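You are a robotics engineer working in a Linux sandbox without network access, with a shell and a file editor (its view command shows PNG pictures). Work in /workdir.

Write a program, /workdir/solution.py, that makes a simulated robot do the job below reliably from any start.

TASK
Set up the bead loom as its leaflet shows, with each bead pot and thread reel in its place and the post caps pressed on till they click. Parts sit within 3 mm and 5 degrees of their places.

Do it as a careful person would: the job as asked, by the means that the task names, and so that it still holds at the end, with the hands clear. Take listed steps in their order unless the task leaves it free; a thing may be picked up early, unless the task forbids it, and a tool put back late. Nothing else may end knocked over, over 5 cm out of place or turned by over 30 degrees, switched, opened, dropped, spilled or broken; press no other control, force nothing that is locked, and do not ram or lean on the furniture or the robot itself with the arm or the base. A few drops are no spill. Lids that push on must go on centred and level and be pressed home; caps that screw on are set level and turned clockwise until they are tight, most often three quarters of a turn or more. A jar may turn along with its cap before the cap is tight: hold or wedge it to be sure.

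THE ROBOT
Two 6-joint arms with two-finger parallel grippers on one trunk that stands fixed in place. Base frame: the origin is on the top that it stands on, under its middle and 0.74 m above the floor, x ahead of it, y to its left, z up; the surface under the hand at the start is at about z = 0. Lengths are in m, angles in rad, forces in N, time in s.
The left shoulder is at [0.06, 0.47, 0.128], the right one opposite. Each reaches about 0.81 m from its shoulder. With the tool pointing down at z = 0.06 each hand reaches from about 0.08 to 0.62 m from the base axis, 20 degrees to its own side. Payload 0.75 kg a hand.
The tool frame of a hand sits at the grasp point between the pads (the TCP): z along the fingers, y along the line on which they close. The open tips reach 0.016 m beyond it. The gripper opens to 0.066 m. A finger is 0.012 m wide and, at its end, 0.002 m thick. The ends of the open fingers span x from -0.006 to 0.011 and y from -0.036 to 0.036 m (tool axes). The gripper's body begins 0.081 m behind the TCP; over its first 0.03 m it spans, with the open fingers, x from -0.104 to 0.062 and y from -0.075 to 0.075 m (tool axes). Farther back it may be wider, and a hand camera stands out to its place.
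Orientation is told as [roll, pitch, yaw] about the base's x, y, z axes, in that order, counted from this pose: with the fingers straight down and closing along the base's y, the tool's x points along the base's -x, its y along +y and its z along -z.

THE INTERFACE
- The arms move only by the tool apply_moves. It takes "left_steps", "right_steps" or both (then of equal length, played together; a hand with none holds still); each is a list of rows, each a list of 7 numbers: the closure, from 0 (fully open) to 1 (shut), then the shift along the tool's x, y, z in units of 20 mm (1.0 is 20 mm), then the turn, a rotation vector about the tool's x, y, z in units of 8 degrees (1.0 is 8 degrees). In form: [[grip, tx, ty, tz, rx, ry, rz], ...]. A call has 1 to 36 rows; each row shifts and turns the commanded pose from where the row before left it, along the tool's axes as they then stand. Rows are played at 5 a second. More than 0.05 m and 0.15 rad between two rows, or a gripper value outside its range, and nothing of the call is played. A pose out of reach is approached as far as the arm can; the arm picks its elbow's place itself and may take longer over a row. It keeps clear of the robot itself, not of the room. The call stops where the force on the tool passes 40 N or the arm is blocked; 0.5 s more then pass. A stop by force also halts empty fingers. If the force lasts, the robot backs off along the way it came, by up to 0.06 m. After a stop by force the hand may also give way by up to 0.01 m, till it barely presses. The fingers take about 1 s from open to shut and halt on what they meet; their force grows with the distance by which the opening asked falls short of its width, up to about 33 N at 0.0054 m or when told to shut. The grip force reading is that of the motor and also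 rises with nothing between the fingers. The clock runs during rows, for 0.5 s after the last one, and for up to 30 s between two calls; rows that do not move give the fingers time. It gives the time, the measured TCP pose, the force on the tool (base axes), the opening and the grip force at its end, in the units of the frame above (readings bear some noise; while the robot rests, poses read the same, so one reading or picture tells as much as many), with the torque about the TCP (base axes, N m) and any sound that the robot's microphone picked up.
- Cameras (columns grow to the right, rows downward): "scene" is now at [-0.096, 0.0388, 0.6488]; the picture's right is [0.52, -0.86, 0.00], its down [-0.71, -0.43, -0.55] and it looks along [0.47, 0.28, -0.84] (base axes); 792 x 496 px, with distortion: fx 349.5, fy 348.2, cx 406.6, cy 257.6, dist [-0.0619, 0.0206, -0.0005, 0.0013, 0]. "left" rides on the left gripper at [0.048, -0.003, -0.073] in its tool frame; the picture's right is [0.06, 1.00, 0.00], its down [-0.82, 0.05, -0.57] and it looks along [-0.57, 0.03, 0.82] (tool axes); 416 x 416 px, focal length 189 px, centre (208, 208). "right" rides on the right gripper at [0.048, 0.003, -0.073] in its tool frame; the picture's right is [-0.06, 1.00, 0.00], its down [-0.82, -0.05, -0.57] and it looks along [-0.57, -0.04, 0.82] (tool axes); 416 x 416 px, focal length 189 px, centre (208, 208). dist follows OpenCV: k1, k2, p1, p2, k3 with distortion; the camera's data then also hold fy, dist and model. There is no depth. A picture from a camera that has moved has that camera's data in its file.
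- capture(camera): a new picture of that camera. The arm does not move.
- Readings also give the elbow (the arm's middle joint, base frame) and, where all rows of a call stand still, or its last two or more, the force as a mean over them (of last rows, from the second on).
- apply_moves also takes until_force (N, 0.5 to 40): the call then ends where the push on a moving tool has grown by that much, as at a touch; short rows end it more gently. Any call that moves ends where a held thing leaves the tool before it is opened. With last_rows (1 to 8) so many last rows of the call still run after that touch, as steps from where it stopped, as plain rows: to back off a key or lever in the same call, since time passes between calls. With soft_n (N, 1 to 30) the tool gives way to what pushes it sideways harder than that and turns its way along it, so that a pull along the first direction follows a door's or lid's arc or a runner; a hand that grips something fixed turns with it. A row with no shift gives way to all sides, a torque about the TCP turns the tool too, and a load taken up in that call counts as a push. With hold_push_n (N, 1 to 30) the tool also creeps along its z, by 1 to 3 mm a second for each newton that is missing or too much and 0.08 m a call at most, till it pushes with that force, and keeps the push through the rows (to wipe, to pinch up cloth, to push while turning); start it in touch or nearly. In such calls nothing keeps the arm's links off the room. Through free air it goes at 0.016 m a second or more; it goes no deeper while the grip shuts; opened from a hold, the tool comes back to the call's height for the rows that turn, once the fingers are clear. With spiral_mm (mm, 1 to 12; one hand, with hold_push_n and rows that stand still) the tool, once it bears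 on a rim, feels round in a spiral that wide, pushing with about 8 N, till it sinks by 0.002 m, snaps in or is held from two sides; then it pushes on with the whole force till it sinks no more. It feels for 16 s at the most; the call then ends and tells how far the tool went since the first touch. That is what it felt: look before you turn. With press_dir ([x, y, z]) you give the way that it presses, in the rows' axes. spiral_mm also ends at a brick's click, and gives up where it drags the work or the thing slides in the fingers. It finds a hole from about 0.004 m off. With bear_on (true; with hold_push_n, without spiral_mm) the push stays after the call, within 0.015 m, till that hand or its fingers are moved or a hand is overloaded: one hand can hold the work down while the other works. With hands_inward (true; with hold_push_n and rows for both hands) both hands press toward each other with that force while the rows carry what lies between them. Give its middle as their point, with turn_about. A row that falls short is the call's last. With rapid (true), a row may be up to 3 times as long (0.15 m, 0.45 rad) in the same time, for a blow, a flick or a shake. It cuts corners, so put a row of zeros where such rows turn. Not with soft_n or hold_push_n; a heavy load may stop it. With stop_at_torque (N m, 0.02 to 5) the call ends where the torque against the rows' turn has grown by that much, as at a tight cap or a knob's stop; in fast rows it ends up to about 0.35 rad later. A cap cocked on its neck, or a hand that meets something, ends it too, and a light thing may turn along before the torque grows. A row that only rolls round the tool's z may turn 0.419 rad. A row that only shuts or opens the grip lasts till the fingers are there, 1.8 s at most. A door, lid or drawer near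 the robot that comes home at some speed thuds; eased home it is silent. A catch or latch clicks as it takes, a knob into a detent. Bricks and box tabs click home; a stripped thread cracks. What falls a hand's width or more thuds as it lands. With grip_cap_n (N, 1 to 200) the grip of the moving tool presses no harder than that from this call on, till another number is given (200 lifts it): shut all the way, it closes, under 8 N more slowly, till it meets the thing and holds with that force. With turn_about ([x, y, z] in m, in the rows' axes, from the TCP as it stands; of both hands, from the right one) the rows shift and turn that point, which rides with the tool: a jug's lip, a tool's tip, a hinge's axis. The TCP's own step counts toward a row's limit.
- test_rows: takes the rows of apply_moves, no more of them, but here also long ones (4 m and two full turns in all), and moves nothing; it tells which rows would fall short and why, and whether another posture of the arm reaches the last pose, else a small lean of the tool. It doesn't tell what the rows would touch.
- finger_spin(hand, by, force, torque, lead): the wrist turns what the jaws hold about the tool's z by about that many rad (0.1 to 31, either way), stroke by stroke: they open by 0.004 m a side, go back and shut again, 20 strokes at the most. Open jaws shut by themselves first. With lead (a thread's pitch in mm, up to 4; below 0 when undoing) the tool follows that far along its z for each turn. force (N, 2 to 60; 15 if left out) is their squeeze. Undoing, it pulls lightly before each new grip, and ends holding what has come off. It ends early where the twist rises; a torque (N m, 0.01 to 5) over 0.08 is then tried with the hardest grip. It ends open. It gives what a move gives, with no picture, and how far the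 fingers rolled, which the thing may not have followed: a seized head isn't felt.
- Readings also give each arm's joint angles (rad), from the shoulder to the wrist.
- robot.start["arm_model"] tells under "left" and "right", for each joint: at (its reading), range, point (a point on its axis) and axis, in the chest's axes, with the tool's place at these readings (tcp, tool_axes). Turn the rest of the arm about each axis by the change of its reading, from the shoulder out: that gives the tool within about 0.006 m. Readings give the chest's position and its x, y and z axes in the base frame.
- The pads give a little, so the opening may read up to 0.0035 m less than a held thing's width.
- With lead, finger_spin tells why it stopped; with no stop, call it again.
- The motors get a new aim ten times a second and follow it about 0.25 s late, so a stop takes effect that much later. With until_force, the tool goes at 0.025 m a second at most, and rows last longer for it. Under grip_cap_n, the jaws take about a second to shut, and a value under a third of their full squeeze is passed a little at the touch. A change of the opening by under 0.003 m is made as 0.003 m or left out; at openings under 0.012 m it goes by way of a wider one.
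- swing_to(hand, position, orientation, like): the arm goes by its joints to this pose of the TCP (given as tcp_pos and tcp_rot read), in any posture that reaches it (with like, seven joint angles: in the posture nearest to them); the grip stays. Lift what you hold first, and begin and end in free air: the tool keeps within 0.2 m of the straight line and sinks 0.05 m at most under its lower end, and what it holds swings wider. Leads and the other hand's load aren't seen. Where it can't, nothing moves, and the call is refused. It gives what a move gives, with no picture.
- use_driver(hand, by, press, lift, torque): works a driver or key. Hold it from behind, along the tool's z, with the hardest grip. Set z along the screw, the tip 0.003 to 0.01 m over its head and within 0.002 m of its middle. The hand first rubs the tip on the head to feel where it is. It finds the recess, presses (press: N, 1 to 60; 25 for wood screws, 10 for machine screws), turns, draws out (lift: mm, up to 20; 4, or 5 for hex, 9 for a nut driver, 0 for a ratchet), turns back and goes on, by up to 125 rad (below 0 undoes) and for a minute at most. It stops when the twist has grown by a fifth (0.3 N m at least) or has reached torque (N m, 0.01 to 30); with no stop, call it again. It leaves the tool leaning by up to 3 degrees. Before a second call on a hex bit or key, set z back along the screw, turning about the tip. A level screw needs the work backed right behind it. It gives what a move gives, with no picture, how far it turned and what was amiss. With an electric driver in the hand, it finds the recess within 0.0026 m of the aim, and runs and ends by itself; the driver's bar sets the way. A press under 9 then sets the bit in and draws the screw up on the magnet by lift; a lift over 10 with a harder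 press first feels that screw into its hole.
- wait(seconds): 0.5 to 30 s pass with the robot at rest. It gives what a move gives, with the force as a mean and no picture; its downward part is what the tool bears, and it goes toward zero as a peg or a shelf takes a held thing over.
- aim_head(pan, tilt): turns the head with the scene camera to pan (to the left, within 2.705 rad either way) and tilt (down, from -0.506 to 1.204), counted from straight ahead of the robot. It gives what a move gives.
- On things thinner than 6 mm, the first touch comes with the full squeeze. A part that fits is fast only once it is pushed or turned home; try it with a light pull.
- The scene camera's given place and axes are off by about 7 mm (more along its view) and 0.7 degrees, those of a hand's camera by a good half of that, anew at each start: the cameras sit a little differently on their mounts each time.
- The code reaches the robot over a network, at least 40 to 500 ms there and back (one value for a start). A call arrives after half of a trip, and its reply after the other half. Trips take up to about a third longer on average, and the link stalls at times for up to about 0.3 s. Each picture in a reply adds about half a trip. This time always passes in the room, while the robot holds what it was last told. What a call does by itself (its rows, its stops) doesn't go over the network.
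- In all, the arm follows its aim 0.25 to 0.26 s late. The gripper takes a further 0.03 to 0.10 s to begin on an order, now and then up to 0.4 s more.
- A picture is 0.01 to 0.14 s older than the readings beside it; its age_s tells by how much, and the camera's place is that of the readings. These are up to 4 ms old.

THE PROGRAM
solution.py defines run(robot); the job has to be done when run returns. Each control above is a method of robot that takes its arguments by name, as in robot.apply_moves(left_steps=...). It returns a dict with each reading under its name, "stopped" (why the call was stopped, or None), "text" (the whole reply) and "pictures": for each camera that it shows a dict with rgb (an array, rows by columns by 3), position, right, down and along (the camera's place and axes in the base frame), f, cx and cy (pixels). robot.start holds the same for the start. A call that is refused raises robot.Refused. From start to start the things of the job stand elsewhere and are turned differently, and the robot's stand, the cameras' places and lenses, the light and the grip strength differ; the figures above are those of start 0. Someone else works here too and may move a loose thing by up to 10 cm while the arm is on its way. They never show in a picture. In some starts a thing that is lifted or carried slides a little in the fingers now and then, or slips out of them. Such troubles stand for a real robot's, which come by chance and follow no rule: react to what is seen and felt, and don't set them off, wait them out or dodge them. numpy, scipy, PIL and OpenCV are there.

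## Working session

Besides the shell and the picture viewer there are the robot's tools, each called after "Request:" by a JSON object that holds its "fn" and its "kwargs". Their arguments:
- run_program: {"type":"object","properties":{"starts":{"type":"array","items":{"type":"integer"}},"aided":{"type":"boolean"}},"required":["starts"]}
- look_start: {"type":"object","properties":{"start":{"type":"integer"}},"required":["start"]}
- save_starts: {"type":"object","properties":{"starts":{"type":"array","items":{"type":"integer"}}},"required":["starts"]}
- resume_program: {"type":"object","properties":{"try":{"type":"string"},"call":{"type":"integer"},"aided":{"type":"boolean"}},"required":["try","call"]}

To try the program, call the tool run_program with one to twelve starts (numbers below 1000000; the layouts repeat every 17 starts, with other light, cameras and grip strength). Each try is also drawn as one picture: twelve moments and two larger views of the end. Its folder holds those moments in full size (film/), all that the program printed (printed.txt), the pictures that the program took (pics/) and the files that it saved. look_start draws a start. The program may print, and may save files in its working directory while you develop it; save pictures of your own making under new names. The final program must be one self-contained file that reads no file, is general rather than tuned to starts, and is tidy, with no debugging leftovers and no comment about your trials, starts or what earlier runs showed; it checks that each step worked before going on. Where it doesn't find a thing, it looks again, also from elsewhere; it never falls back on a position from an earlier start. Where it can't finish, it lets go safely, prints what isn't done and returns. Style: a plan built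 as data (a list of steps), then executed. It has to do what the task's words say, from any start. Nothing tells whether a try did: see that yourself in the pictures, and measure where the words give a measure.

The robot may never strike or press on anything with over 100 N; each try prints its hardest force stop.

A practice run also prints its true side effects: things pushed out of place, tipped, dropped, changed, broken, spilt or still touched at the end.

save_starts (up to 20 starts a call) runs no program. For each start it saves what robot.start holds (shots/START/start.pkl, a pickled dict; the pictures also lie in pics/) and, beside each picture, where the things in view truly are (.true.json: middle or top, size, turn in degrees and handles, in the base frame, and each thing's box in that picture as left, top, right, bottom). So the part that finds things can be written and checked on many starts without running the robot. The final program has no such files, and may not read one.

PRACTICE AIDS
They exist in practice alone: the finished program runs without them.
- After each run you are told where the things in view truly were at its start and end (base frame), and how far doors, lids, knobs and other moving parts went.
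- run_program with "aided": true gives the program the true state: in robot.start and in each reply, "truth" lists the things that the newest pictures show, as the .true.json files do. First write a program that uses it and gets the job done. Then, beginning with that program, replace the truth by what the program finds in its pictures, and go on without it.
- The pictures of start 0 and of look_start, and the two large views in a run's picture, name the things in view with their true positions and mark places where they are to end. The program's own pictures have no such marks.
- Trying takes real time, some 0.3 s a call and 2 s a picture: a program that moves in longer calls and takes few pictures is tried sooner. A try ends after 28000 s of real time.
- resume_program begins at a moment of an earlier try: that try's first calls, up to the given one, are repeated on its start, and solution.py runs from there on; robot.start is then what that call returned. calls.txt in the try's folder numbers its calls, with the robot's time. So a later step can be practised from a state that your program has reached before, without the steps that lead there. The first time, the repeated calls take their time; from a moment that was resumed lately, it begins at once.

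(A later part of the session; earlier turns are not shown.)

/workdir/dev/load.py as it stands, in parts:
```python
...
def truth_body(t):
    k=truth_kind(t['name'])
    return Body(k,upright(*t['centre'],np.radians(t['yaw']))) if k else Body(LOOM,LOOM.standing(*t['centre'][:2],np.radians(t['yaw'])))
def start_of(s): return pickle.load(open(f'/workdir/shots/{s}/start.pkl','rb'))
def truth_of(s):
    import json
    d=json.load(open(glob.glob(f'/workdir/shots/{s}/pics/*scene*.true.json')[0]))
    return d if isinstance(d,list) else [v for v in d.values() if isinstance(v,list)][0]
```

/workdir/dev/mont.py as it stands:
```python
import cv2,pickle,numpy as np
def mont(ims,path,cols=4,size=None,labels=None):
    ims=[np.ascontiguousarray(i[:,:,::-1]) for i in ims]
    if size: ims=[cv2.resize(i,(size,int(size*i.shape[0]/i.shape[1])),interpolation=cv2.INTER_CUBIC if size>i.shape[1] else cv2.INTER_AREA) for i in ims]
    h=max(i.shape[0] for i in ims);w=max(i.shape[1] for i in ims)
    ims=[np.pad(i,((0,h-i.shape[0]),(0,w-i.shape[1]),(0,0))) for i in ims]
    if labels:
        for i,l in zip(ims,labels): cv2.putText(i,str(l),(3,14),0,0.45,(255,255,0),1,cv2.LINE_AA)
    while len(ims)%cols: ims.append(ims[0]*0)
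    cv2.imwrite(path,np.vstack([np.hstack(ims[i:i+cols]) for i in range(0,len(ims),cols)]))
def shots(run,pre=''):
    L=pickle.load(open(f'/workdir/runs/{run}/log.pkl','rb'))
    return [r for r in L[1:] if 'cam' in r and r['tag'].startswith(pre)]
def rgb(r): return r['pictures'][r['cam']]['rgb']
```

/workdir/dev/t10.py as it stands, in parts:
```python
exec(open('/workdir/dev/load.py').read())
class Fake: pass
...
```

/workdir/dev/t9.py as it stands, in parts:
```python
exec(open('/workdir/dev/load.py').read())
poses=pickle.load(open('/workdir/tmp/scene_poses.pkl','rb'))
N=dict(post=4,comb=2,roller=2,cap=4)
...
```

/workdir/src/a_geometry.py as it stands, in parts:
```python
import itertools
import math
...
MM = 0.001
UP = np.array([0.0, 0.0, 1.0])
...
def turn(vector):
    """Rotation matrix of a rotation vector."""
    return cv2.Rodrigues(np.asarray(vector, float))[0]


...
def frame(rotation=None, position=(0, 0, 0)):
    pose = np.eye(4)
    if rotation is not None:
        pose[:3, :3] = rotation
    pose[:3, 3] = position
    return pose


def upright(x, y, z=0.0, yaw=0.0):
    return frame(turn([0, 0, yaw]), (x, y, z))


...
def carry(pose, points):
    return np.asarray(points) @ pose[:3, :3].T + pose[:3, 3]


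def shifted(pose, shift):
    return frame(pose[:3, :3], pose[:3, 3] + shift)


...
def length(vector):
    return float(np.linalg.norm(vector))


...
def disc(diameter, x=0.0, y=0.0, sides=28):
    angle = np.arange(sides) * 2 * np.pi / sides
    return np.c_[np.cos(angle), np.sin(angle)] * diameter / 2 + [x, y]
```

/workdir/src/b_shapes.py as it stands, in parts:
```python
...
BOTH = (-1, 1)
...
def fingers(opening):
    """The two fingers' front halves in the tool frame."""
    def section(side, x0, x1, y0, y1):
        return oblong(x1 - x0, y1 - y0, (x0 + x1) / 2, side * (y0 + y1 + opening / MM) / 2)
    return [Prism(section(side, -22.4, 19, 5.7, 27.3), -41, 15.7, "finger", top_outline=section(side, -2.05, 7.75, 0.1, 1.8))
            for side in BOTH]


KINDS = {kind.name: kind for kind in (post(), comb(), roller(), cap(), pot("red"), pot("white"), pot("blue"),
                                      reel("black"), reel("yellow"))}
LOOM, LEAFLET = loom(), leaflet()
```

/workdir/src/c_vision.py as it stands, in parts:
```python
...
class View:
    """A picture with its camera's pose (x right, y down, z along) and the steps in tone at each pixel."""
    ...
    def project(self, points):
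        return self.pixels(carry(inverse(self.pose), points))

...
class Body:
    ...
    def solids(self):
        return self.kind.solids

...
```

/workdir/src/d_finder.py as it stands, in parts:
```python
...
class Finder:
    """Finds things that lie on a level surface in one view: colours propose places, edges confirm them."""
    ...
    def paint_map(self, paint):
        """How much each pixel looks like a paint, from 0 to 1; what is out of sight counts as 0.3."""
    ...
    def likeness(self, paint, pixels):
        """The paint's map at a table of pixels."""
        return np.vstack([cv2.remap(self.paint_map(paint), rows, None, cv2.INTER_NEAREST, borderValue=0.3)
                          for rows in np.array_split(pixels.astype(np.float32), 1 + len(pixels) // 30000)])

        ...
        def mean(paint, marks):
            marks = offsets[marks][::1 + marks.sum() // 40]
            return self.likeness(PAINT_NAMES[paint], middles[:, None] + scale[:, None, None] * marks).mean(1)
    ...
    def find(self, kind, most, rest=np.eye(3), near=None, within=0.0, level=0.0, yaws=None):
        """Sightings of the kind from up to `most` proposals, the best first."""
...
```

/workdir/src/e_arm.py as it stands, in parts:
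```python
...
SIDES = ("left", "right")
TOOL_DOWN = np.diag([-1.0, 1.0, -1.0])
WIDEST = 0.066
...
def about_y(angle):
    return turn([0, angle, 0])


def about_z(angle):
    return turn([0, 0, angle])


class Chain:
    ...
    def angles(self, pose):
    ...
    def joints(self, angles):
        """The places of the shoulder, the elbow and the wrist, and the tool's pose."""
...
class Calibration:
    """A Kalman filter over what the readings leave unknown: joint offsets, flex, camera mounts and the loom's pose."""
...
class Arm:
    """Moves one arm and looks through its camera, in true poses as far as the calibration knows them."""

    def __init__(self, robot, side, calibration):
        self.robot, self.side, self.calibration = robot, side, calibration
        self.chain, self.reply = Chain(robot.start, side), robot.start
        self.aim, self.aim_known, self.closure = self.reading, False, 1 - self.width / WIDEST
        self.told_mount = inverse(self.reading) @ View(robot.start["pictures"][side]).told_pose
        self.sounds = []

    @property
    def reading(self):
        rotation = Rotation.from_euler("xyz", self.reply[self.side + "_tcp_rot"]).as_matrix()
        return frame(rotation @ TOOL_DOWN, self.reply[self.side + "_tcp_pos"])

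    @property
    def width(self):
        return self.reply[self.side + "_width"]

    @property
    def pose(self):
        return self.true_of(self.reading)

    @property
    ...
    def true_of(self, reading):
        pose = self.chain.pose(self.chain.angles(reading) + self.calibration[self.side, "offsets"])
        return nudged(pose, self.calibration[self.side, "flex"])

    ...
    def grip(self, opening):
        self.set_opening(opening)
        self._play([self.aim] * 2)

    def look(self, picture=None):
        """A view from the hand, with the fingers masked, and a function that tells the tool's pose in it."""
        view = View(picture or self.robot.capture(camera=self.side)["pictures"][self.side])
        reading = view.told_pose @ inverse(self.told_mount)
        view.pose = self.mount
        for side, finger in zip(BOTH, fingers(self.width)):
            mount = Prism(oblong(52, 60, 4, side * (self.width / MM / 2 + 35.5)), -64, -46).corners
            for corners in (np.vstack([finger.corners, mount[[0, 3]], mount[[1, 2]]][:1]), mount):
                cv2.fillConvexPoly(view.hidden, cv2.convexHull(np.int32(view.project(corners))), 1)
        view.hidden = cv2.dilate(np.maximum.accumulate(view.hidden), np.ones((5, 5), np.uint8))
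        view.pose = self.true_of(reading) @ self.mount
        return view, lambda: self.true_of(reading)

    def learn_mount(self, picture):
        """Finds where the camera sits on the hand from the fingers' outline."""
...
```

View /workdir/tmp/a.png

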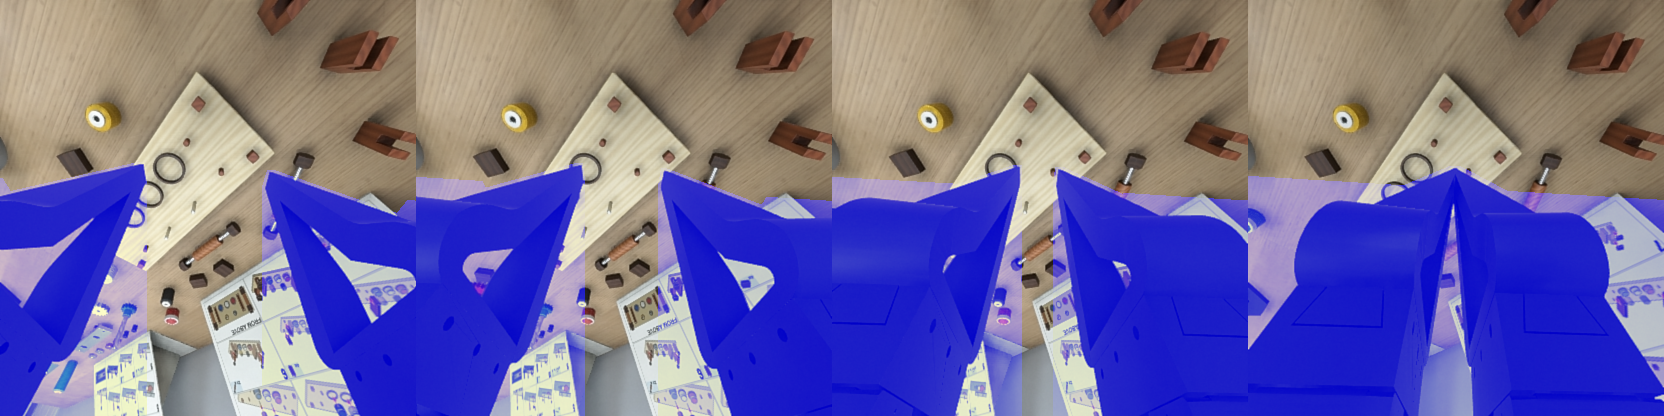

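```bash
cd /workdir; python3 - <<'E'
s=open('src/e_arm.py').read()
a=s.index("        for side, finger in zip(BOTH, fingers(self.width)):"); b=s.index("        view.pose = self.true_of(reading) @ self.mount")
s=s[:a]+'''        for side, finger in zip(BOTH, fingers(self.width)):
            root = (np.array([[29, 5.5, -48], [29, 65, -48], [29, 5.5, -64], [-26, 7, -54], [-26, 7, -72]]) * MM
                    + [0, self.width / 2, 0]) * [1, side, 1]
            mask = np.zeros_like(view.hidden)
            for corners in (np.vstack([finger.corners, root[3:]]), root):
                cv2.fillConvexPoly(mask, cv2.convexHull(np.int32(view.project(corners))), 1)
            view.hidden |= np.maximum.accumulate(mask[:, ::side], 1)[:, ::side]
        view.hidden = cv2.dilate(view.hidden, np.ones((5, 5), np.uint8))
'''+s[b:]
open('src/e_arm.py','w').write(s)
E
cat > src/f_room.py <<'E'


# ---------------------------------------------------------------- what stands in the way

CARRY_HEIGHT = 0.125


@functools.lru_cache(maxsize=None)
def hand_points(opening_mm):
    """Points on the gripper in the tool frame, and the extra room that each should be given."""
    points = []
    for side, finger in zip(BOTH, fingers(opening_mm * MM)):
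        corners = finger.corners.reshape(2, 4, 3)
        rim = np.concatenate([corners, (corners + np.roll(corners, 1, 1)) / 2], 1)
        points += [rim[0] * share + rim[1] * (1 - share) for share in np.linspace(0, 1, 8)]
        points.append(np.array([(x, side * (opening_mm / 2 + y), -55) for x in (-25, 0, 29) for y in (6, 22, 40)]) * MM)
    count = sum(map(len, points))
    points.append(np.array([(x, y, -81) for x in np.linspace(-104, 62, 11) for y in np.linspace(-75, 75, 11)]) * MM)
    points.append(np.array([(x, y, z) for x, z in ((35, -70), (66, -64), (75, -85)) for y in (-22, 0, 22)]) * MM)
    points.append(np.array([(x, y, z) for x in (-104, -20, 62) for y in (-75, 0, 75) for z in (-115, -150)]) * MM)
    points = np.vstack(points)
    return points, np.where(np.arange(len(points)) < count, 0, 0.005)


@dataclass
class Block:
    """An obstacle: a box, or an upright cylinder where it is round."""
    pose: np.ndarray
    half: tuple
    round: bool = False

    @staticmethod
    def around(body):
        if body.kind is LEAFLET:
            slope = np.arctan2(*LEAFLET.half[[0, 2]])
            return [Block(body.pose @ frame(about_y(slope)) @ upright(0.02, 0), (0.02, LEAFLET.half[1], length(LEAFLET.half[[0, 2]])))]
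        if body.kind is LOOM or body.kind.name == "roller":
            return [Block(body.pose @ frame(None, solid.middle), np.ptp(solid.corners, axis=0) / 2, bool(solid.hollows))
                    for solid in body.solids]
        return [Block(body.pose, body.kind.half, body.kind.round)]


class Obstacles:
    def __init__(self, blocks):
        self.poses = np.array([block.pose for block in blocks])
        self.halves = np.array([block.half for block in blocks])
        self.round = np.array([block.round for block in blocks])

    def gaps(self, points, extra=0.0):
        """For each obstacle nearby, its distance from the nearest of the points; below zero where they are inside."""
        middle = points.mean(0)
        near = (np.linalg.norm(self.poses[:, :3, 3] - middle, axis=1) - np.linalg.norm(self.halves, axis=1)
                < np.linalg.norm(points - middle, axis=1).max() + 0.05)
        local = (points - self.poses[near, None, :3, 3]) @ self.poses[near, :3, :3]
        beyond, circular = np.abs(local) - self.halves[near, None], self.round[near]
        beyond[circular, :, 0] = np.linalg.norm(local[circular, :, :2], axis=2) - self.halves[near][circular, :1]
        beyond[circular, :, 1] = -1
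        distance = np.linalg.norm(np.maximum(beyond, 0), axis=2) + np.minimum(beyond.max(2), 0)
        return np.r_[(distance - extra).min(1), 0.05]

    def crowding(self, tool, opening):
        """A cost that grows as the hand comes close to things, and steeply where it would touch them."""
        points, extra = hand_points(round(min(opening, WIDEST) / MM))
        points = carry(tool, points)
        if (points[:, 2] - 1.5 * extra).min() < 0.0015:
            return np.inf
        gaps = self.gaps(points, extra)
        return float(2 * (np.maximum(1 - gaps / 0.014, 0) ** 2).sum() + 10 * (gaps < 0.001).sum())


def robot_blocks(arms):
    """The head's pole and the arms' stands."""
    blocks = [Block(upright(0, 0, 0.01), (0.05, 0.05, 0.01), True), Block(upright(-0.005, 0, 0.3), (0.04, 0.04, 0.3), True)]
    for arm in arms:
        x, y, _ = arm.chain.shoulder
        blocks += [Block(upright(x, y, 0.01), (0.103, 0.103, 0.01), True), Block(upright(x, y, 0.09), (0.075, 0.075, 0.09), True)]
    return blocks


def mask_robot(view, arms):
    """Hides the robot's own links in a view from the head."""
    eye = view.pose[:3, 3]
    links = [((0, 0, 0), (-0.09, 0, 0.45), 0.045)]
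    for arm in arms:
        shoulder, elbow, wrist, tool = arm.chain.joints(arm.chain.angles(arm.reading))
        foot, palm = shoulder * [1, 1, 0], tool[:3, 3] - 0.1 * tool[:3, 2]
        links += [(foot, foot, 0.105), (foot, shoulder, 0.07), (shoulder, elbow, 0.045), (elbow, wrist, 0.05),
                  (wrist, palm, 0.05), (palm, palm, 0.11), (palm, tool[:3, 3], 0.05)]
    for start, end, radius in links:
        for middle in np.linspace(start, end, 12):
            if (middle - eye) @ view.pose[:3, 2] > radius + 0.05:
                rim = np.c_[disc(2 * radius, sides=16), np.zeros(16)]
                rim = np.vstack([rim, rim[:, [0, 2, 1]], rim[:, [2, 0, 1]]]) if middle[2] > 0 else rim
                cv2.fillConvexPoly(view.hidden, cv2.convexHull(np.int32(view.project(middle + rim))), 1)


def unknown_blocks(finder, known):
    """The walls at the table's edges, and columns for whatever else a view shows on the table besides the known things."""
    view, cell = finder.view, 0.005
    spots = np.moveaxis(np.mgrid[0:0.8:cell, WORK_AREA[0, 1]:0.8:cell], 0, -1)
    pixels = view.project(np.dstack([spots, np.zeros(spots.shape[:2])]))
    table = cv2.blur(np.float32(finder.likeness("table", pixels) > 0.5), (5, 5)) > 0.8
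    back, side = spots[table.sum(1) > 10, 0, 0].max() + 0.01, spots[0, table.sum(0) > 10, 1].max() + 0.01
    blocks = [Block(upright(back + 0.1, 0, 0.3), (0.1, 1, 0.3)), Block(upright(0.3, side + 0.1, 0.3), (1, 0.1, 0.3))]
    explained = view.hidden.copy()
    for solid, body in ((solid, body) for body in known for solid in body.solids):
        cv2.fillConvexPoly(explained, cv2.convexHull(np.int32(view.project(carry(body.pose, solid.corners)))), 1)
    strange = (finder.paint_map("table") < 0.25) & (cv2.dilate(explained, np.ones((11, 11), np.uint8)) == 0)
    strange = cv2.dilate(cv2.morphologyEx(np.uint8(strange), cv2.MORPH_OPEN, np.ones((2, 2), np.uint8)), np.ones((3, 3), np.uint8))
    spots, levels = spots[(spots < (back - 0.03, side - 0.03)).all(2)], np.arange(0, 0.11, 0.005)
    columns = view.project(np.c_[spots, np.zeros(len(spots))][:, None] + np.outer(levels, UP)).astype(np.float32)
    heights = np.concatenate([np.cumprod(cv2.remap(strange, rows, None, cv2.INTER_NEAREST), 1).sum(1) * 0.005
                              for rows in np.array_split(columns, 4)])
    tallest = {}
    for spot, height in zip(spots[heights > 0.012], heights[heights > 0.012]):
        key = tuple(np.round(spot / 0.015))
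        tallest[key] = max(tallest.get(key, 0), height)
    return blocks + [Block(upright(x * 0.015, y * 0.015, height / 2), (0.006, 0.006, height / 2)) for (x, y), height in tallest.items()]


# ---------------------------------------------------------------- choosing grips

GRIP_POINT = np.array([0.0025, 0, 0.009])       # where the fingertips bear, in the tool frame
# For each shape: the height of the gripped spot over the part's middle, and the part's axes that the fingers may close along.
GRIPS = {"pot": (0.003, "y"), "reel": (-0.002, "y"), "comb": (0.007, "x"), "post": (0.005, "yx"), "roller": (-0.0008, "x"),
         "cap": (0.0025, "yx")}
CLOSING = {"y": np.eye(3), "x": about_z(np.pi / 2), "z": turn([np.pi / 2, 0, 0])}
LEANS = np.radians([0, 12, -12, 24, -24, 36, -36])


@dataclass
class Grip:
    kind: Kind
    axis: str
    lean: float         # about the closing axis

    @property
    def width(self):
        return self.kind.size["xyz".index(self.axis)] * MM

    def tool(self, roll=0.0):
        """The tool's pose in the part's frame."""
        rotation = CLOSING[self.axis] @ turn([roll, 0, 0]) @ about_y(self.lean) @ TOOL_DOWN
        return frame(rotation, GRIPS[self.kind.shape][0] * UP - rotation @ GRIP_POINT)


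@dataclass
class Hold:
    """One way to have a part in the hand at some pose."""
    cost: float
    arm: Arm = None
    grip: Grip = None
    part: np.ndarray = None         # the part's pose, turned into the one of its like poses that the grip refers to
    roll: float = 0.0

    @property
    def tool(self):
        return self.part @ self.grip.tool(self.roll)


def like_poses(kind, pose):
    """The poses in which the part fills the same space the same way up."""
    if kind.shape == "roller":
        level = upright(*pose[:3, 3], np.arctan2(-pose[0, 1], pose[1, 1]))
        return [level @ frame(about_z(yaw) @ about_y(roll)) for yaw in (0, np.pi) for roll in (0, 0.2, -0.2, 0.4, -0.4)]
    return [pose @ frame(about_z(yaw)) for yaw in np.arange(0, 2 * np.pi - 0.01, np.pi / 10 if kind.round else kind.period)]


def lift_of(kind, pose):
    """The way up from a part's pose to where it is carried."""
    return max(CARRY_HEIGHT - pose[2, 3] + np.abs(pose[2, :3]) @ kind.half, 0.04) * UP


def best_hold(arm, grip, poses, obstacles, rolls=(0.0,)):
    """The cheapest way for the arm to have the grip on a part at one of the poses."""
    holds = []
    for roll in rolls:
        local = grip.tool(roll)
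        for pose in poses:
            tool = pose @ local
            margin = arm.chain.margin(tool)
            if margin > 0 and tool[2, 2] < -0.4 and (grip.kind.shape == "roller" or abs(tool[2, 1]) < abs(roll) + 0.17):
                margin = min(margin, arm.chain.margin(shifted(tool, lift_of(grip.kind, pose))))
                cost = (1.2 * max(1 - margin / 0.25, 0) ** 2 + 0.08 * abs(arm.chain.angles(tool)[5])
                        + 2 * np.arccos(min(-tool[2, 2], 1)) ** 2 + (2 + 10 * abs(roll)) * (roll != 0))
                if margin > 0:
                    holds.append(Hold(cost, arm, grip, pose, roll))
    best = Hold(np.inf)
    for hold in sorted(holds, key=lambda hold: hold.cost):
        if hold.cost < best.cost:
            hold.cost += obstacles.crowding(hold.tool, grip.width + 0.013)
            best = min(best, hold, key=lambda hold: hold.cost)
    return best
E
sed -i 's/^import itertools$/import functools\nimport itertools/' src/a_geometry.py
python3 - <<'E'
s=open('/workdir/src/b_shapes.py').read()
s=s.replace('''    @property
    def half(self):''','''    @property
    def shape(self):
        return self.name.split()[-1]

    @property
    def half(self):''')
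open('/workdir/src/b_shapes.py','w').write(s)
E
cat > dev/t11.py <<'E'
exec(open('/workdir/dev/load.py').read())
poses=pickle.load(open('/workdir/tmp/scene_poses.pkl','rb'))
class Fake: pass
PL=[('red pot',-56,-26,14),('white pot',0,-26,14),('blue pot',56,-26,14),('black reel',-35,36,19),('yellow reel',35,36,19),('comb',-102,0,30),('comb',102,0,30)]+[('post',a*145,b*46,32) for a in BOTH for b in BOTH]+[('roller',a*145,0,40.7) for a in BOTH]+[('cap',a*145,b*46,62) for a in BOTH for b in BOTH]
ims=[]
for s in range(17):
    st=start_of(s); T=truth_of(s); B=[truth_body(t) for t in T]; r=Fake(); r.start=st; cal=Calibration(); arms=[Arm(r,h,cal) for h in SIDES]
    v=View(st['pictures']['scene'],poses[s]); mask_robot(v,arms); F=Finder(v,B[:1]); Lf=F.find(LEAFLET,4,yaws=[-0.15,0,0.15])
    Lf=[Lf[0]]+[l for l in Lf if abs(l.at[1]-Lf[0].at[1])>0.42 and l.support>0.2][:1]
    for c in F.find(KINDS['cap'],8):
        if c.support>0.85 and min(length(c.at-b.at) for b in B)>0.02: B.append(c)
    U=unknown_blocks(F,B+Lf); fixed=robot_blocks(arms)+U+[k for b in Lf+B[:1] for k in Block.around(b)]
    if s in(0,2,7,13):
        im=v.rgb.copy(); im[v.hidden>0,2]=200
        for k in U[2:]: cv2.line(im,*[tuple(np.int32(v.project(k.pose[:3,3]+a*k.half[2]*UP)).tolist()) for a in BOTH],(255,0,255))
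        for l in Lf: cv2.polylines(im,[cv2.convexHull(np.int32(v.project(carry(l.pose,l.solids[0].corners))))],True,(0,255,0))
        ims.append(im)
    loose=B[1:]; placed=[]; line='%d walls %.2f %.2f n%d:'%(s,U[0].pose[0,3]-.1,U[1].pose[1,3]-.1,len(U)); t0=time.time()
    for n,x,y,z in PL:
        k=KINDS[n]; goal=B[0].pose@upright(x*MM,y*MM,(z+10)*MM); C=[b for b in loose if b.kind is k]
        if not C: continue
        p=min(C,key=lambda b:length(b.at-goal[:3,3])); loose.remove(p); O=Obstacles(fixed+[k for b in loose+placed for k in Block.around(b)]); placed.append(Body(k,goal))
        R=[(best_hold(a,g,like_poses(k,p.pose),O,(0,0.3,-0.3,0.45,-0.45)),best_hold(a,g,like_poses(k,goal),O)) for a in arms for ax in GRIPS[k.shape][1] for g in [Grip(k,ax,l) for l in LEANS]]
        a,b=min(R,key=lambda r:r[0].cost+r[1].cost); pk=min(r[0].cost for r in R); pl=min(r[1].cost for r in R)
        if a.cost+b.cost>6: line+=' [%s(%.2f,%.2f) %.0f pick%.0f place%.0f]'%(k.shape,*p.at[:2],a.cost+b.cost,pk,pl) if max(pk,pl)>5 else ' relay'
        else: line+=' %s%d'%(a.arm.side[0],abs(np.degrees(a.grip.lean)).round())
    print(line,'%.0fs'%(time.time()-t0))
mont(ims,'/workdir/tmp/a.png',2)
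E
time python3 dev/t11.py
```

```text
0 walls 0.69 0.65 n157: l24 l0 l36 l36 l24 [comb(0.31,0.36) inf pick0 placeinf] l0 l36 relay l12 l0 [roller(0.13,0.09) inf pick1 placeinf] l0 relay relay l12 [cap(0.50,-0.12) inf pick15 place1] 1s
1 walls 0.70 0.65 n428: l36 l12 r24 relay l24 l0 [comb(0.05,0.31) 6 pick6 place0] l0 l0 relay l24 l24 [roller(0.43,0.20) 25 pick23 place1] l36 relay r12 r12 3s
2 walls 0.70 0.59 n114: l24 r24 r24 r36 l12 l0 [comb(0.04,0.31) 8 pick8 place0] l12 l0 r36 l12 l0 r36 relay relay r12 r36 2s
3 walls 0.69 0.70 n200: l12 l24 r36 l0 l0 l0 l0 l0 l0 l24 l0 l0 l24 [cap(0.13,0.12) 16 pick13 place1] l12 l36 r12 2s
4 walls 0.62 0.59 n82: r36 r24 l12 l36 l0 l0 [comb(0.05,0.26) 8 pick7 place0] l0 l0 l36 l24 l0 [roller(0.55,-0.23) 18 pick15 place1] relay relay r12 r12 2s
5 walls 0.70 0.59 n93: r36 r12 l24 l0 l0 l24 [comb(0.19,0.41) 6 pick5 place0] l0 l0 l12 l24 l0 relay relay relay [cap(0.16,-0.25) 42 pick40 place1] r0 2s
6 walls 0.64 0.59 n165: r12 r12 r24 r24 l24 l24 [comb(0.42,0.31) 9 pick8 place0] l12 relay l0 [post(0.31,0.47) 14 pick0 place13] r12 [roller(0.42,0.48) 24 pick22 place1] r12 r36 l12 relay 2s
7 walls 0.69 0.59 n112: r36 l12 relay l24 l24 l24 l0 l0 l0 l12 l24 [roller(0.09,0.14) inf pickinf place0] r0 l36 relay r12 r0 2s
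8 walls 0.70 0.65 n153: r36 r24 l24 l24 l0 l0 l0 l0 [post(0.09,0.32) 17 pick6 place0] l36 relay l0 [roller(0.37,-0.01) 8 pick7 place1] relay relay r0 r12 2s
9 walls 0.70 0.65 n282: l24 r36 r24 l24 l0 l0 l0 l0 relay l24 relay l24 l12 l12 relay r36 [cap(0.07,-0.16) 18 pick15 place1] 2s
10 walls 0.70 0.65 n159: r36 r24 r36 l36 l12 l0 l12 l0 l0 relay l12 l0 l0 l24 l12 r24 [cap(0.44,-0.01) 16 pick13 place1] 2s
11 walls 0.70 0.59 n109: l24 r12 r12 l12 l0 l36 l0 l0 l0 l12 l24 l12 relay [cap(0.13,0.19) 33 pick32 place1] relay r24 r24 2s
12 walls 0.70 0.65 n158: r36 r36 r12 l0 l0 l0 l12 l12 l0 l12 l12 l0 r12 l24 relay r36 r0 2s
13 walls 0.70 0.65 n282: relay l36 r24 l12 l12 l0 l0 l0 l12 relay [post(0.03,0.28) 7 pick6 place0] l0 relay l24 relay r0 2s
14 walls 0.60 0.65 n138: [pot(0.07,0.09) 18 pick16 place1] r36 r24 l36 l0 l36 l0 l36 l0 l12 l12 l0 r24 [cap(0.13,0.07) 31 pick30 place1] relay r0 r24 2s
15 walls 0.70 0.65 n275: r36 r24 r12 l24 l0 l0 l12 l0 l0 l12 relay l0 relay relay relay r12 r24 2s
16 walls 0.54 0.65 n119: l12 r24 r24 r36 r24 [comb(0.34,0.35) 7 pick7 place0] l0 l12 l0 l12 [post(0.39,0.40) 26 pick23 place0] l24 l12 [cap(0.08,-0.10) inf pick14 place1] [cap(0.55,-0.11) inf pick87 place1] [cap(0.33,-0.23) 18 pick17 place1] [cap(0.15,-0.24) 96 pick94 place1] 2s
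real	0m45.417s
user	0m42.564s
sys	0m0.771s
```

```bash
cd /workdir; ls -la src dev; wc -l src/*
```

```text
dev:
total 80
drwxr-xr-x 3 agent agent 4096 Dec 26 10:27 .
drwxr-xr-x 9 agent agent 4096 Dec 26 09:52 ..
drwxr-xr-x 2 agent agent 4096 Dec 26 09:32 __pycache__
-rw-r--r-- 1 agent agent 2068 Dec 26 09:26 basic.py
-rw-r--r-- 1 agent agent 1133 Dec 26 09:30 kin.py
-rw-r--r-- 1 agent agent 1546 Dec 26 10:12 load.py
-rw-r--r-- 1 agent agent  889 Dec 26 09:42 mont.py
-rw-r--r-- 1 agent agent 3417 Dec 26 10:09 old_shapes.py
-rw-r--r-- 1 agent agent 2214 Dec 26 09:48 shapefit.py
-rw-r--r-- 1 agent agent 1078 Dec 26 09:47 t1.py
-rw-r--r-- 1 agent agent 1827 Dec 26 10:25 t10.py
-rw-r--r-- 1 agent agent 2430 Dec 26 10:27 t11.py
-rw-r--r-- 1 agent agent  912 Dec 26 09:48 t2.py
-rw-r--r-- 1 agent agent 1838 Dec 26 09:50 t3.py
-rw-r--r-- 1 agent agent 2276 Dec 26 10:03 t4.py
-rw-r--r-- 1 agent agent 1090 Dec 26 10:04 t5.py
-rw-r--r-- 1 agent agent 3922 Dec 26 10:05 t6.py
-rw-r--r-- 1 agent agent 1890 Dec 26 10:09 t7.py
-rw-r--r-- 1 agent agent  633 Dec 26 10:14 t8.py
-rw-r--r-- 1 agent agent 1162 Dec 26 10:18 t9.py

src:
total 76
drwxr-xr-x 2 agent agent  4096 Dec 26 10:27 .
drwxr-xr-x 9 agent agent  4096 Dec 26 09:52 ..
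-rw-r--r-- 1 agent agent  5131 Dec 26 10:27 a_geometry.py
-rw-r--r-- 1 agent agent  4789 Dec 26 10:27 b_shapes.py
-rw-r--r-- 1 agent agent 14963 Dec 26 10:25 c_vision.py
-rw-r--r-- 1 agent agent 10252 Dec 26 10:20 d_finder.py
-rw-r--r-- 1 agent agent 11024 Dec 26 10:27 e_arm.py
-rw-r--r-- 1 agent agent  9877 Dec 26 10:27 f_room.py
  144 src/a_geometry.py
  108 src/b_shapes.py
  281 src/c_vision.py
  164 src/d_finder.py
  229 src/e_arm.py
  193 src/f_room.py
 1119 total
```

```bash
cd /workdir; cat src/a_geometry.py src/b_shapes.py
```

```text
import functools
import itertools
import math
from dataclasses import dataclass, field

import cv2
import numpy as np
from scipy.spatial.transform import Rotation

cv2.setNumThreads(1)

MM = 0.001
UP = np.array([0.0, 0.0, 1.0])


# ---------------------------------------------------------------- poses

def turn(vector):
    """Rotation matrix of a rotation vector."""
    return cv2.Rodrigues(np.asarray(vector, float))[0]


def turn_vector(matrix):
    return Rotation.from_matrix(matrix).as_rotvec()


def frame(rotation=None, position=(0, 0, 0)):
    pose = np.eye(4)
    if rotation is not None:
        pose[:3, :3] = rotation
    pose[:3, 3] = position
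    return pose


def upright(x, y, z=0.0, yaw=0.0):
    return frame(turn([0, 0, yaw]), (x, y, z))


def inverse(pose):
    return frame(pose[:3, :3].T, -pose[:3, :3].T @ pose[:3, 3])


def carry(pose, points):
    return np.asarray(points) @ pose[:3, :3].T + pose[:3, 3]


def shifted(pose, shift):
    return frame(pose[:3, :3], pose[:3, 3] + shift)


def nudged(pose, step):
    """The pose shifted by step[:3] and turned about its origin by step[3:], both in the outer axes."""
    return frame(turn(step[3:]) @ pose[:3, :3], pose[:3, 3] + step[:3])


def difference(pose, other):
    """The step that nudges `other` into `pose`."""
    return np.r_[pose[:3, 3] - other[:3, 3], turn_vector(pose[:3, :3] @ other[:3, :3].T)]


def yaw_of(pose):
    return np.arctan2(pose[1, 0], pose[0, 0])


def lean_of(pose):
    return np.arccos(np.clip(pose[2, 2], -1, 1))


def wrapped(angle, period=2 * np.pi):
    return (angle + period / 2) % period - period / 2


def length(vector):
    return float(np.linalg.norm(vector))


def unit(vectors):
    return vectors / np.linalg.norm(vectors, axis=-1, keepdims=True)


# ---------------------------------------------------------------- solids

class Prism:
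    """A convex outline drawn out along z (sizes in mm), with convex hollows cut out of it."""

    def __init__(self, outline, bottom, top, paint=None, place=None, hollows=(), top_outline=None):
        outline = np.asarray(outline, float)
        above = outline if top_outline is None else np.asarray(top_outline, float)
        n = len(outline)
        corners = np.vstack([np.c_[outline, np.full(n, bottom)], np.c_[above, np.full(n, top)]]) * MM
        if place is not None:
            corners = carry(place, corners)
        this, after = np.arange(n), (np.arange(n) + 1) % n
        axis = np.cross(corners[1] - corners[0], corners[2] - corners[1])
        normals = np.vstack([np.cross(corners[after] - corners[this], corners[this + n] - corners[this]), -axis, axis])
        self.normals = normals / np.linalg.norm(normals, axis=1)[:, None]
        self.offsets = (self.normals * corners[np.r_[this, 0, n]]).sum(1)
        self.ends = np.vstack([np.c_[this, after], np.c_[this + n, after + n], np.c_[after, after + n]])
        self.faces = np.vstack([np.c_[this, np.full(n, n)], np.c_[this, np.full(n, n + 1)], np.c_[this, after]])
        self.smooth = np.r_[np.zeros(2 * n, bool), np.full(n, n > 8)]
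        self.corners, self.paint, self.hollows = corners, paint, hollows
        self.middle = corners.mean(0)
        self.radius = np.linalg.norm(corners - self.middle, axis=1).max()

    def _span(self, origin, rays):
        slope = rays @ self.normals.T
        slope[np.abs(slope) < 1e-12] = 1e-12
        reach = (self.offsets - self.normals @ origin) / slope
        entry, leave = np.where(slope < 0, reach, -np.inf), np.where(slope > 0, reach, np.inf)
        return entry.max(1), leave.min(1), entry.argmax(1), leave.argmin(1)

    def cast(self, origin, rays):
        """How far each unit ray goes before it meets the prism, and the normal there."""
        near, far, face, _ = self._span(origin, rays)
        normal = self.normals[face]
        for hollow in self.hollows:
            start, end, _, wall = hollow._span(origin, rays)
            inside = (start <= near + 1e-6) & (near < end)
            near = np.where(inside, end + 2e-6, near)
            normal[inside] = -hollow.normals[wall[inside]]
        return np.where((near < far) & (near > 0), near, np.inf), normal

    def edges(self, eye):
        """End points of the edges that may show from `eye`."""
        found = []
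        for prism in (self, *self.hollows):
            facing = (prism.normals @ eye > prism.offsets)[prism.faces]
            shows = facing.any(1) if prism is self else np.ones(len(facing), bool)
            shows &= ~prism.smooth | (facing[:, 0] != facing[:, 1])
            found.append(prism.corners[prism.ends[shows]])
        return np.vstack(found)

    def depth_outside(self, points):
        """A lower bound of each point's distance from the prism; below zero inside it."""
        return (points @ self.normals.T - self.offsets).max(1)


def oblong(width, depth, x=0.0, y=0.0):
    return np.array([[-1, -1], [1, -1], [1, 1], [-1, 1]]) * [width / 2, depth / 2] + [x, y]


def disc(diameter, x=0.0, y=0.0, sides=28):
    angle = np.arange(sides) * 2 * np.pi / sides
    return np.c_[np.cos(angle), np.sin(angle)] * diameter / 2 + [x, y]


# ---------------------------------------------------------------- the kit

# Each paint's brightness, redness and yellowness against the table's (log units), and how far the last two vary.
PAINTS = {
    "table": (0.0, 0.0, 0.0, 0.04, 0.05), "pine": (0.35, -0.07, -0.01, 0.03, 0.04), "pin": (0.0, -0.09, -0.02, 0.05, 0.06),
    "cherry": (-0.54, 0.31, 0.10, 0.08, 0.08), "mahogany": (-0.42, 0.27, 0.17, 0.07, 0.08),
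    "walnut": (-0.66, 0.04, -0.09, 0.07, 0.08), "barrel": (-0.2, 0.24, 0.12, 0.06, 0.07),
    "steel": (0.1, -0.14, -0.19, 0.06, 0.06), "spring": (-0.2, -0.1, -0.18, 0.08, 0.07),
    "lid": (0.38, -0.14, -0.2, 0.07, 0.07), "white": (0.33, -0.13, -0.18, 0.06, 0.07), "paper": (0.35, -0.14, -0.17, 0.06, 0.07),
    "red": (-0.3, 0.55, -0.24, 0.25, 0.11), "blue": (-0.3, -0.42, -0.7, 0.18, 0.25), "yellow": (-0.2, 0.05, 0.8, 0.08, 0.25),
    "black": (-1.1, -0.13, -0.22, 0.06, 0.07), "finger": (-1.15, -0.12, -0.18, 0.06, 0.07),
}
GLARE = {"red": [(0.2, 0.2, -0.18, 0.1, 0.08)], "blue": [(0.15, -0.26, -0.42, 0.08, 0.08)],
         "white": [(0.45, -0.05, -0.08, 0.04, 0.04)], "lid": [(0.45, -0.05, -0.08, 0.05, 0.05)]}
BOTH = (-1, 1)
ALONG_Y = frame(turn([-np.pi / 2, 0, 0]))
BOARD_TOP = 10


@dataclass(eq=False)
class Kind:
    """A kind of thing. Its origin is its middle, its z is up when it stands as in the leaflet; sizes are in mm."""
    name: str
    size: tuple
    solids: list
    round: bool = False
    period: float = np.pi       # the turn about z after which it looks the same

    @property
    def shape(self):
        return self.name.split()[-1]

    @property
    def half(self):
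        return np.array(self.size) * MM / 2

    def standing(self, x, y, yaw=0.0, rest=np.eye(3), level=0.0):
        """Its pose on a level surface, rolled by `rest` from upright."""
        return frame(turn([0, 0, yaw]) @ rest, (x, y, level + np.abs(rest[2]) @ self.half))


def post():
    slot = Prism(oblong(9.2, 21.8), 5.3, 32)
    return Kind("post", (26, 22, 64), [Prism(oblong(26, 21.8), -32, 32, "cherry", hollows=[slot])])


def comb():
    solids = [Prism(oblong(21.7, 96), -30, 22, "mahogany"), Prism(disc(6.4, 0, -27, 10), -40.5, 40.5, "spring", ALONG_Y)]
    for side in BOTH:
        end = oblong(9.4, 5.6, 0, side * 43.3)
        solids += [Prism(end, 22, 29.5, "mahogany"), Prism(end, 29.5, 30, "steel")]
    return Kind("comb", (22, 96, 60), solids)


def roller():
    solids = [Prism(disc(20, sides=20), -33.2, 33.2, "barrel", ALONG_Y)]
    for side in BOTH:
        solids.append(Prism(disc(6.8, sides=12), *sorted((side * 33.2, side * 60.2)), "steel", ALONG_Y))
        solids.append(Prism(disc(23.6, sides=12), *sorted((side * 60.2, side * 75)), "walnut", ALONG_Y))
    return Kind("roller", (23, 150, 23), solids)


def pot(paint):
    solids = [Prism(disc(34.5), -14, 7, paint), Prism(disc(36), 7, 14, "lid"), Prism(disc(29), 14, 14.1, paint)]
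    return Kind(paint + " pot", (36, 36, 28), solids, True)


def reel(paint):
    core = Prism(disc(18.4, sides=20), -19, 19, "lid", hollows=[Prism(disc(6.9, sides=12), -19, 19)])
    return Kind(paint + " reel", (29, 29, 38), [Prism(disc(29), -15, 15, paint), core], True)


def cap():
    return Kind("cap", (34, 30, 16), [Prism(oblong(34, 30), -8, 8, "walnut")])


def loom():
    """The loom's base: x runs along the board, and the rings are on its -y side."""
    top = BOARD_TOP
    solids = [Prism(oblong(333.7, 134), -top, top, "pine")]
    for a, b in itertools.product(BOTH, BOTH):
        solids.append(Prism(oblong(11, 11, a * 145, b * 46), top, top + 12.2, "cherry"))
        solids.append(Prism(disc(7.3, a * 102, b * 30, 14), top, top + 11.7, "cherry"))
    solids += [Prism(disc(5.3, a * 35, 36, 12), top, top + 26.7, "pin") for a in BOTH]
    for x in (-56, 0, 56):
        solids.append(Prism(disc(44.7, x, -26), top, top + 6, "walnut", hollows=[Prism(disc(37.7, x, -26), top, top + 6)]))
    return Kind("loom", (334, 134, 2 * top), solids, period=2 * np.pi)


def leaflet():
    """A leaflet on its stand, leaning back along x."""
    wedge = Prism(oblong(174, 440), -126, 126, "paper", top_outline=oblong(2, 440, 86))
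    return Kind("leaflet", (174, 440, 252), [wedge], period=2 * np.pi)


def fingers(opening):
    """The two fingers' front halves in the tool frame."""
    def section(side, x0, x1, y0, y1):
        return oblong(x1 - x0, y1 - y0, (x0 + x1) / 2, side * (y0 + y1 + opening / MM) / 2)
    return [Prism(section(side, -22.4, 19, 5.7, 27.3), -41, 15.7, "finger", top_outline=section(side, -2.05, 7.75, 0.1, 1.8))
            for side in BOTH]


KINDS = {kind.name: kind for kind in (post(), comb(), roller(), cap(), pot("red"), pot("white"), pot("blue"),
                                      reel("black"), reel("yellow"))}
LOOM, LEAFLET = loom(), leaflet()
```

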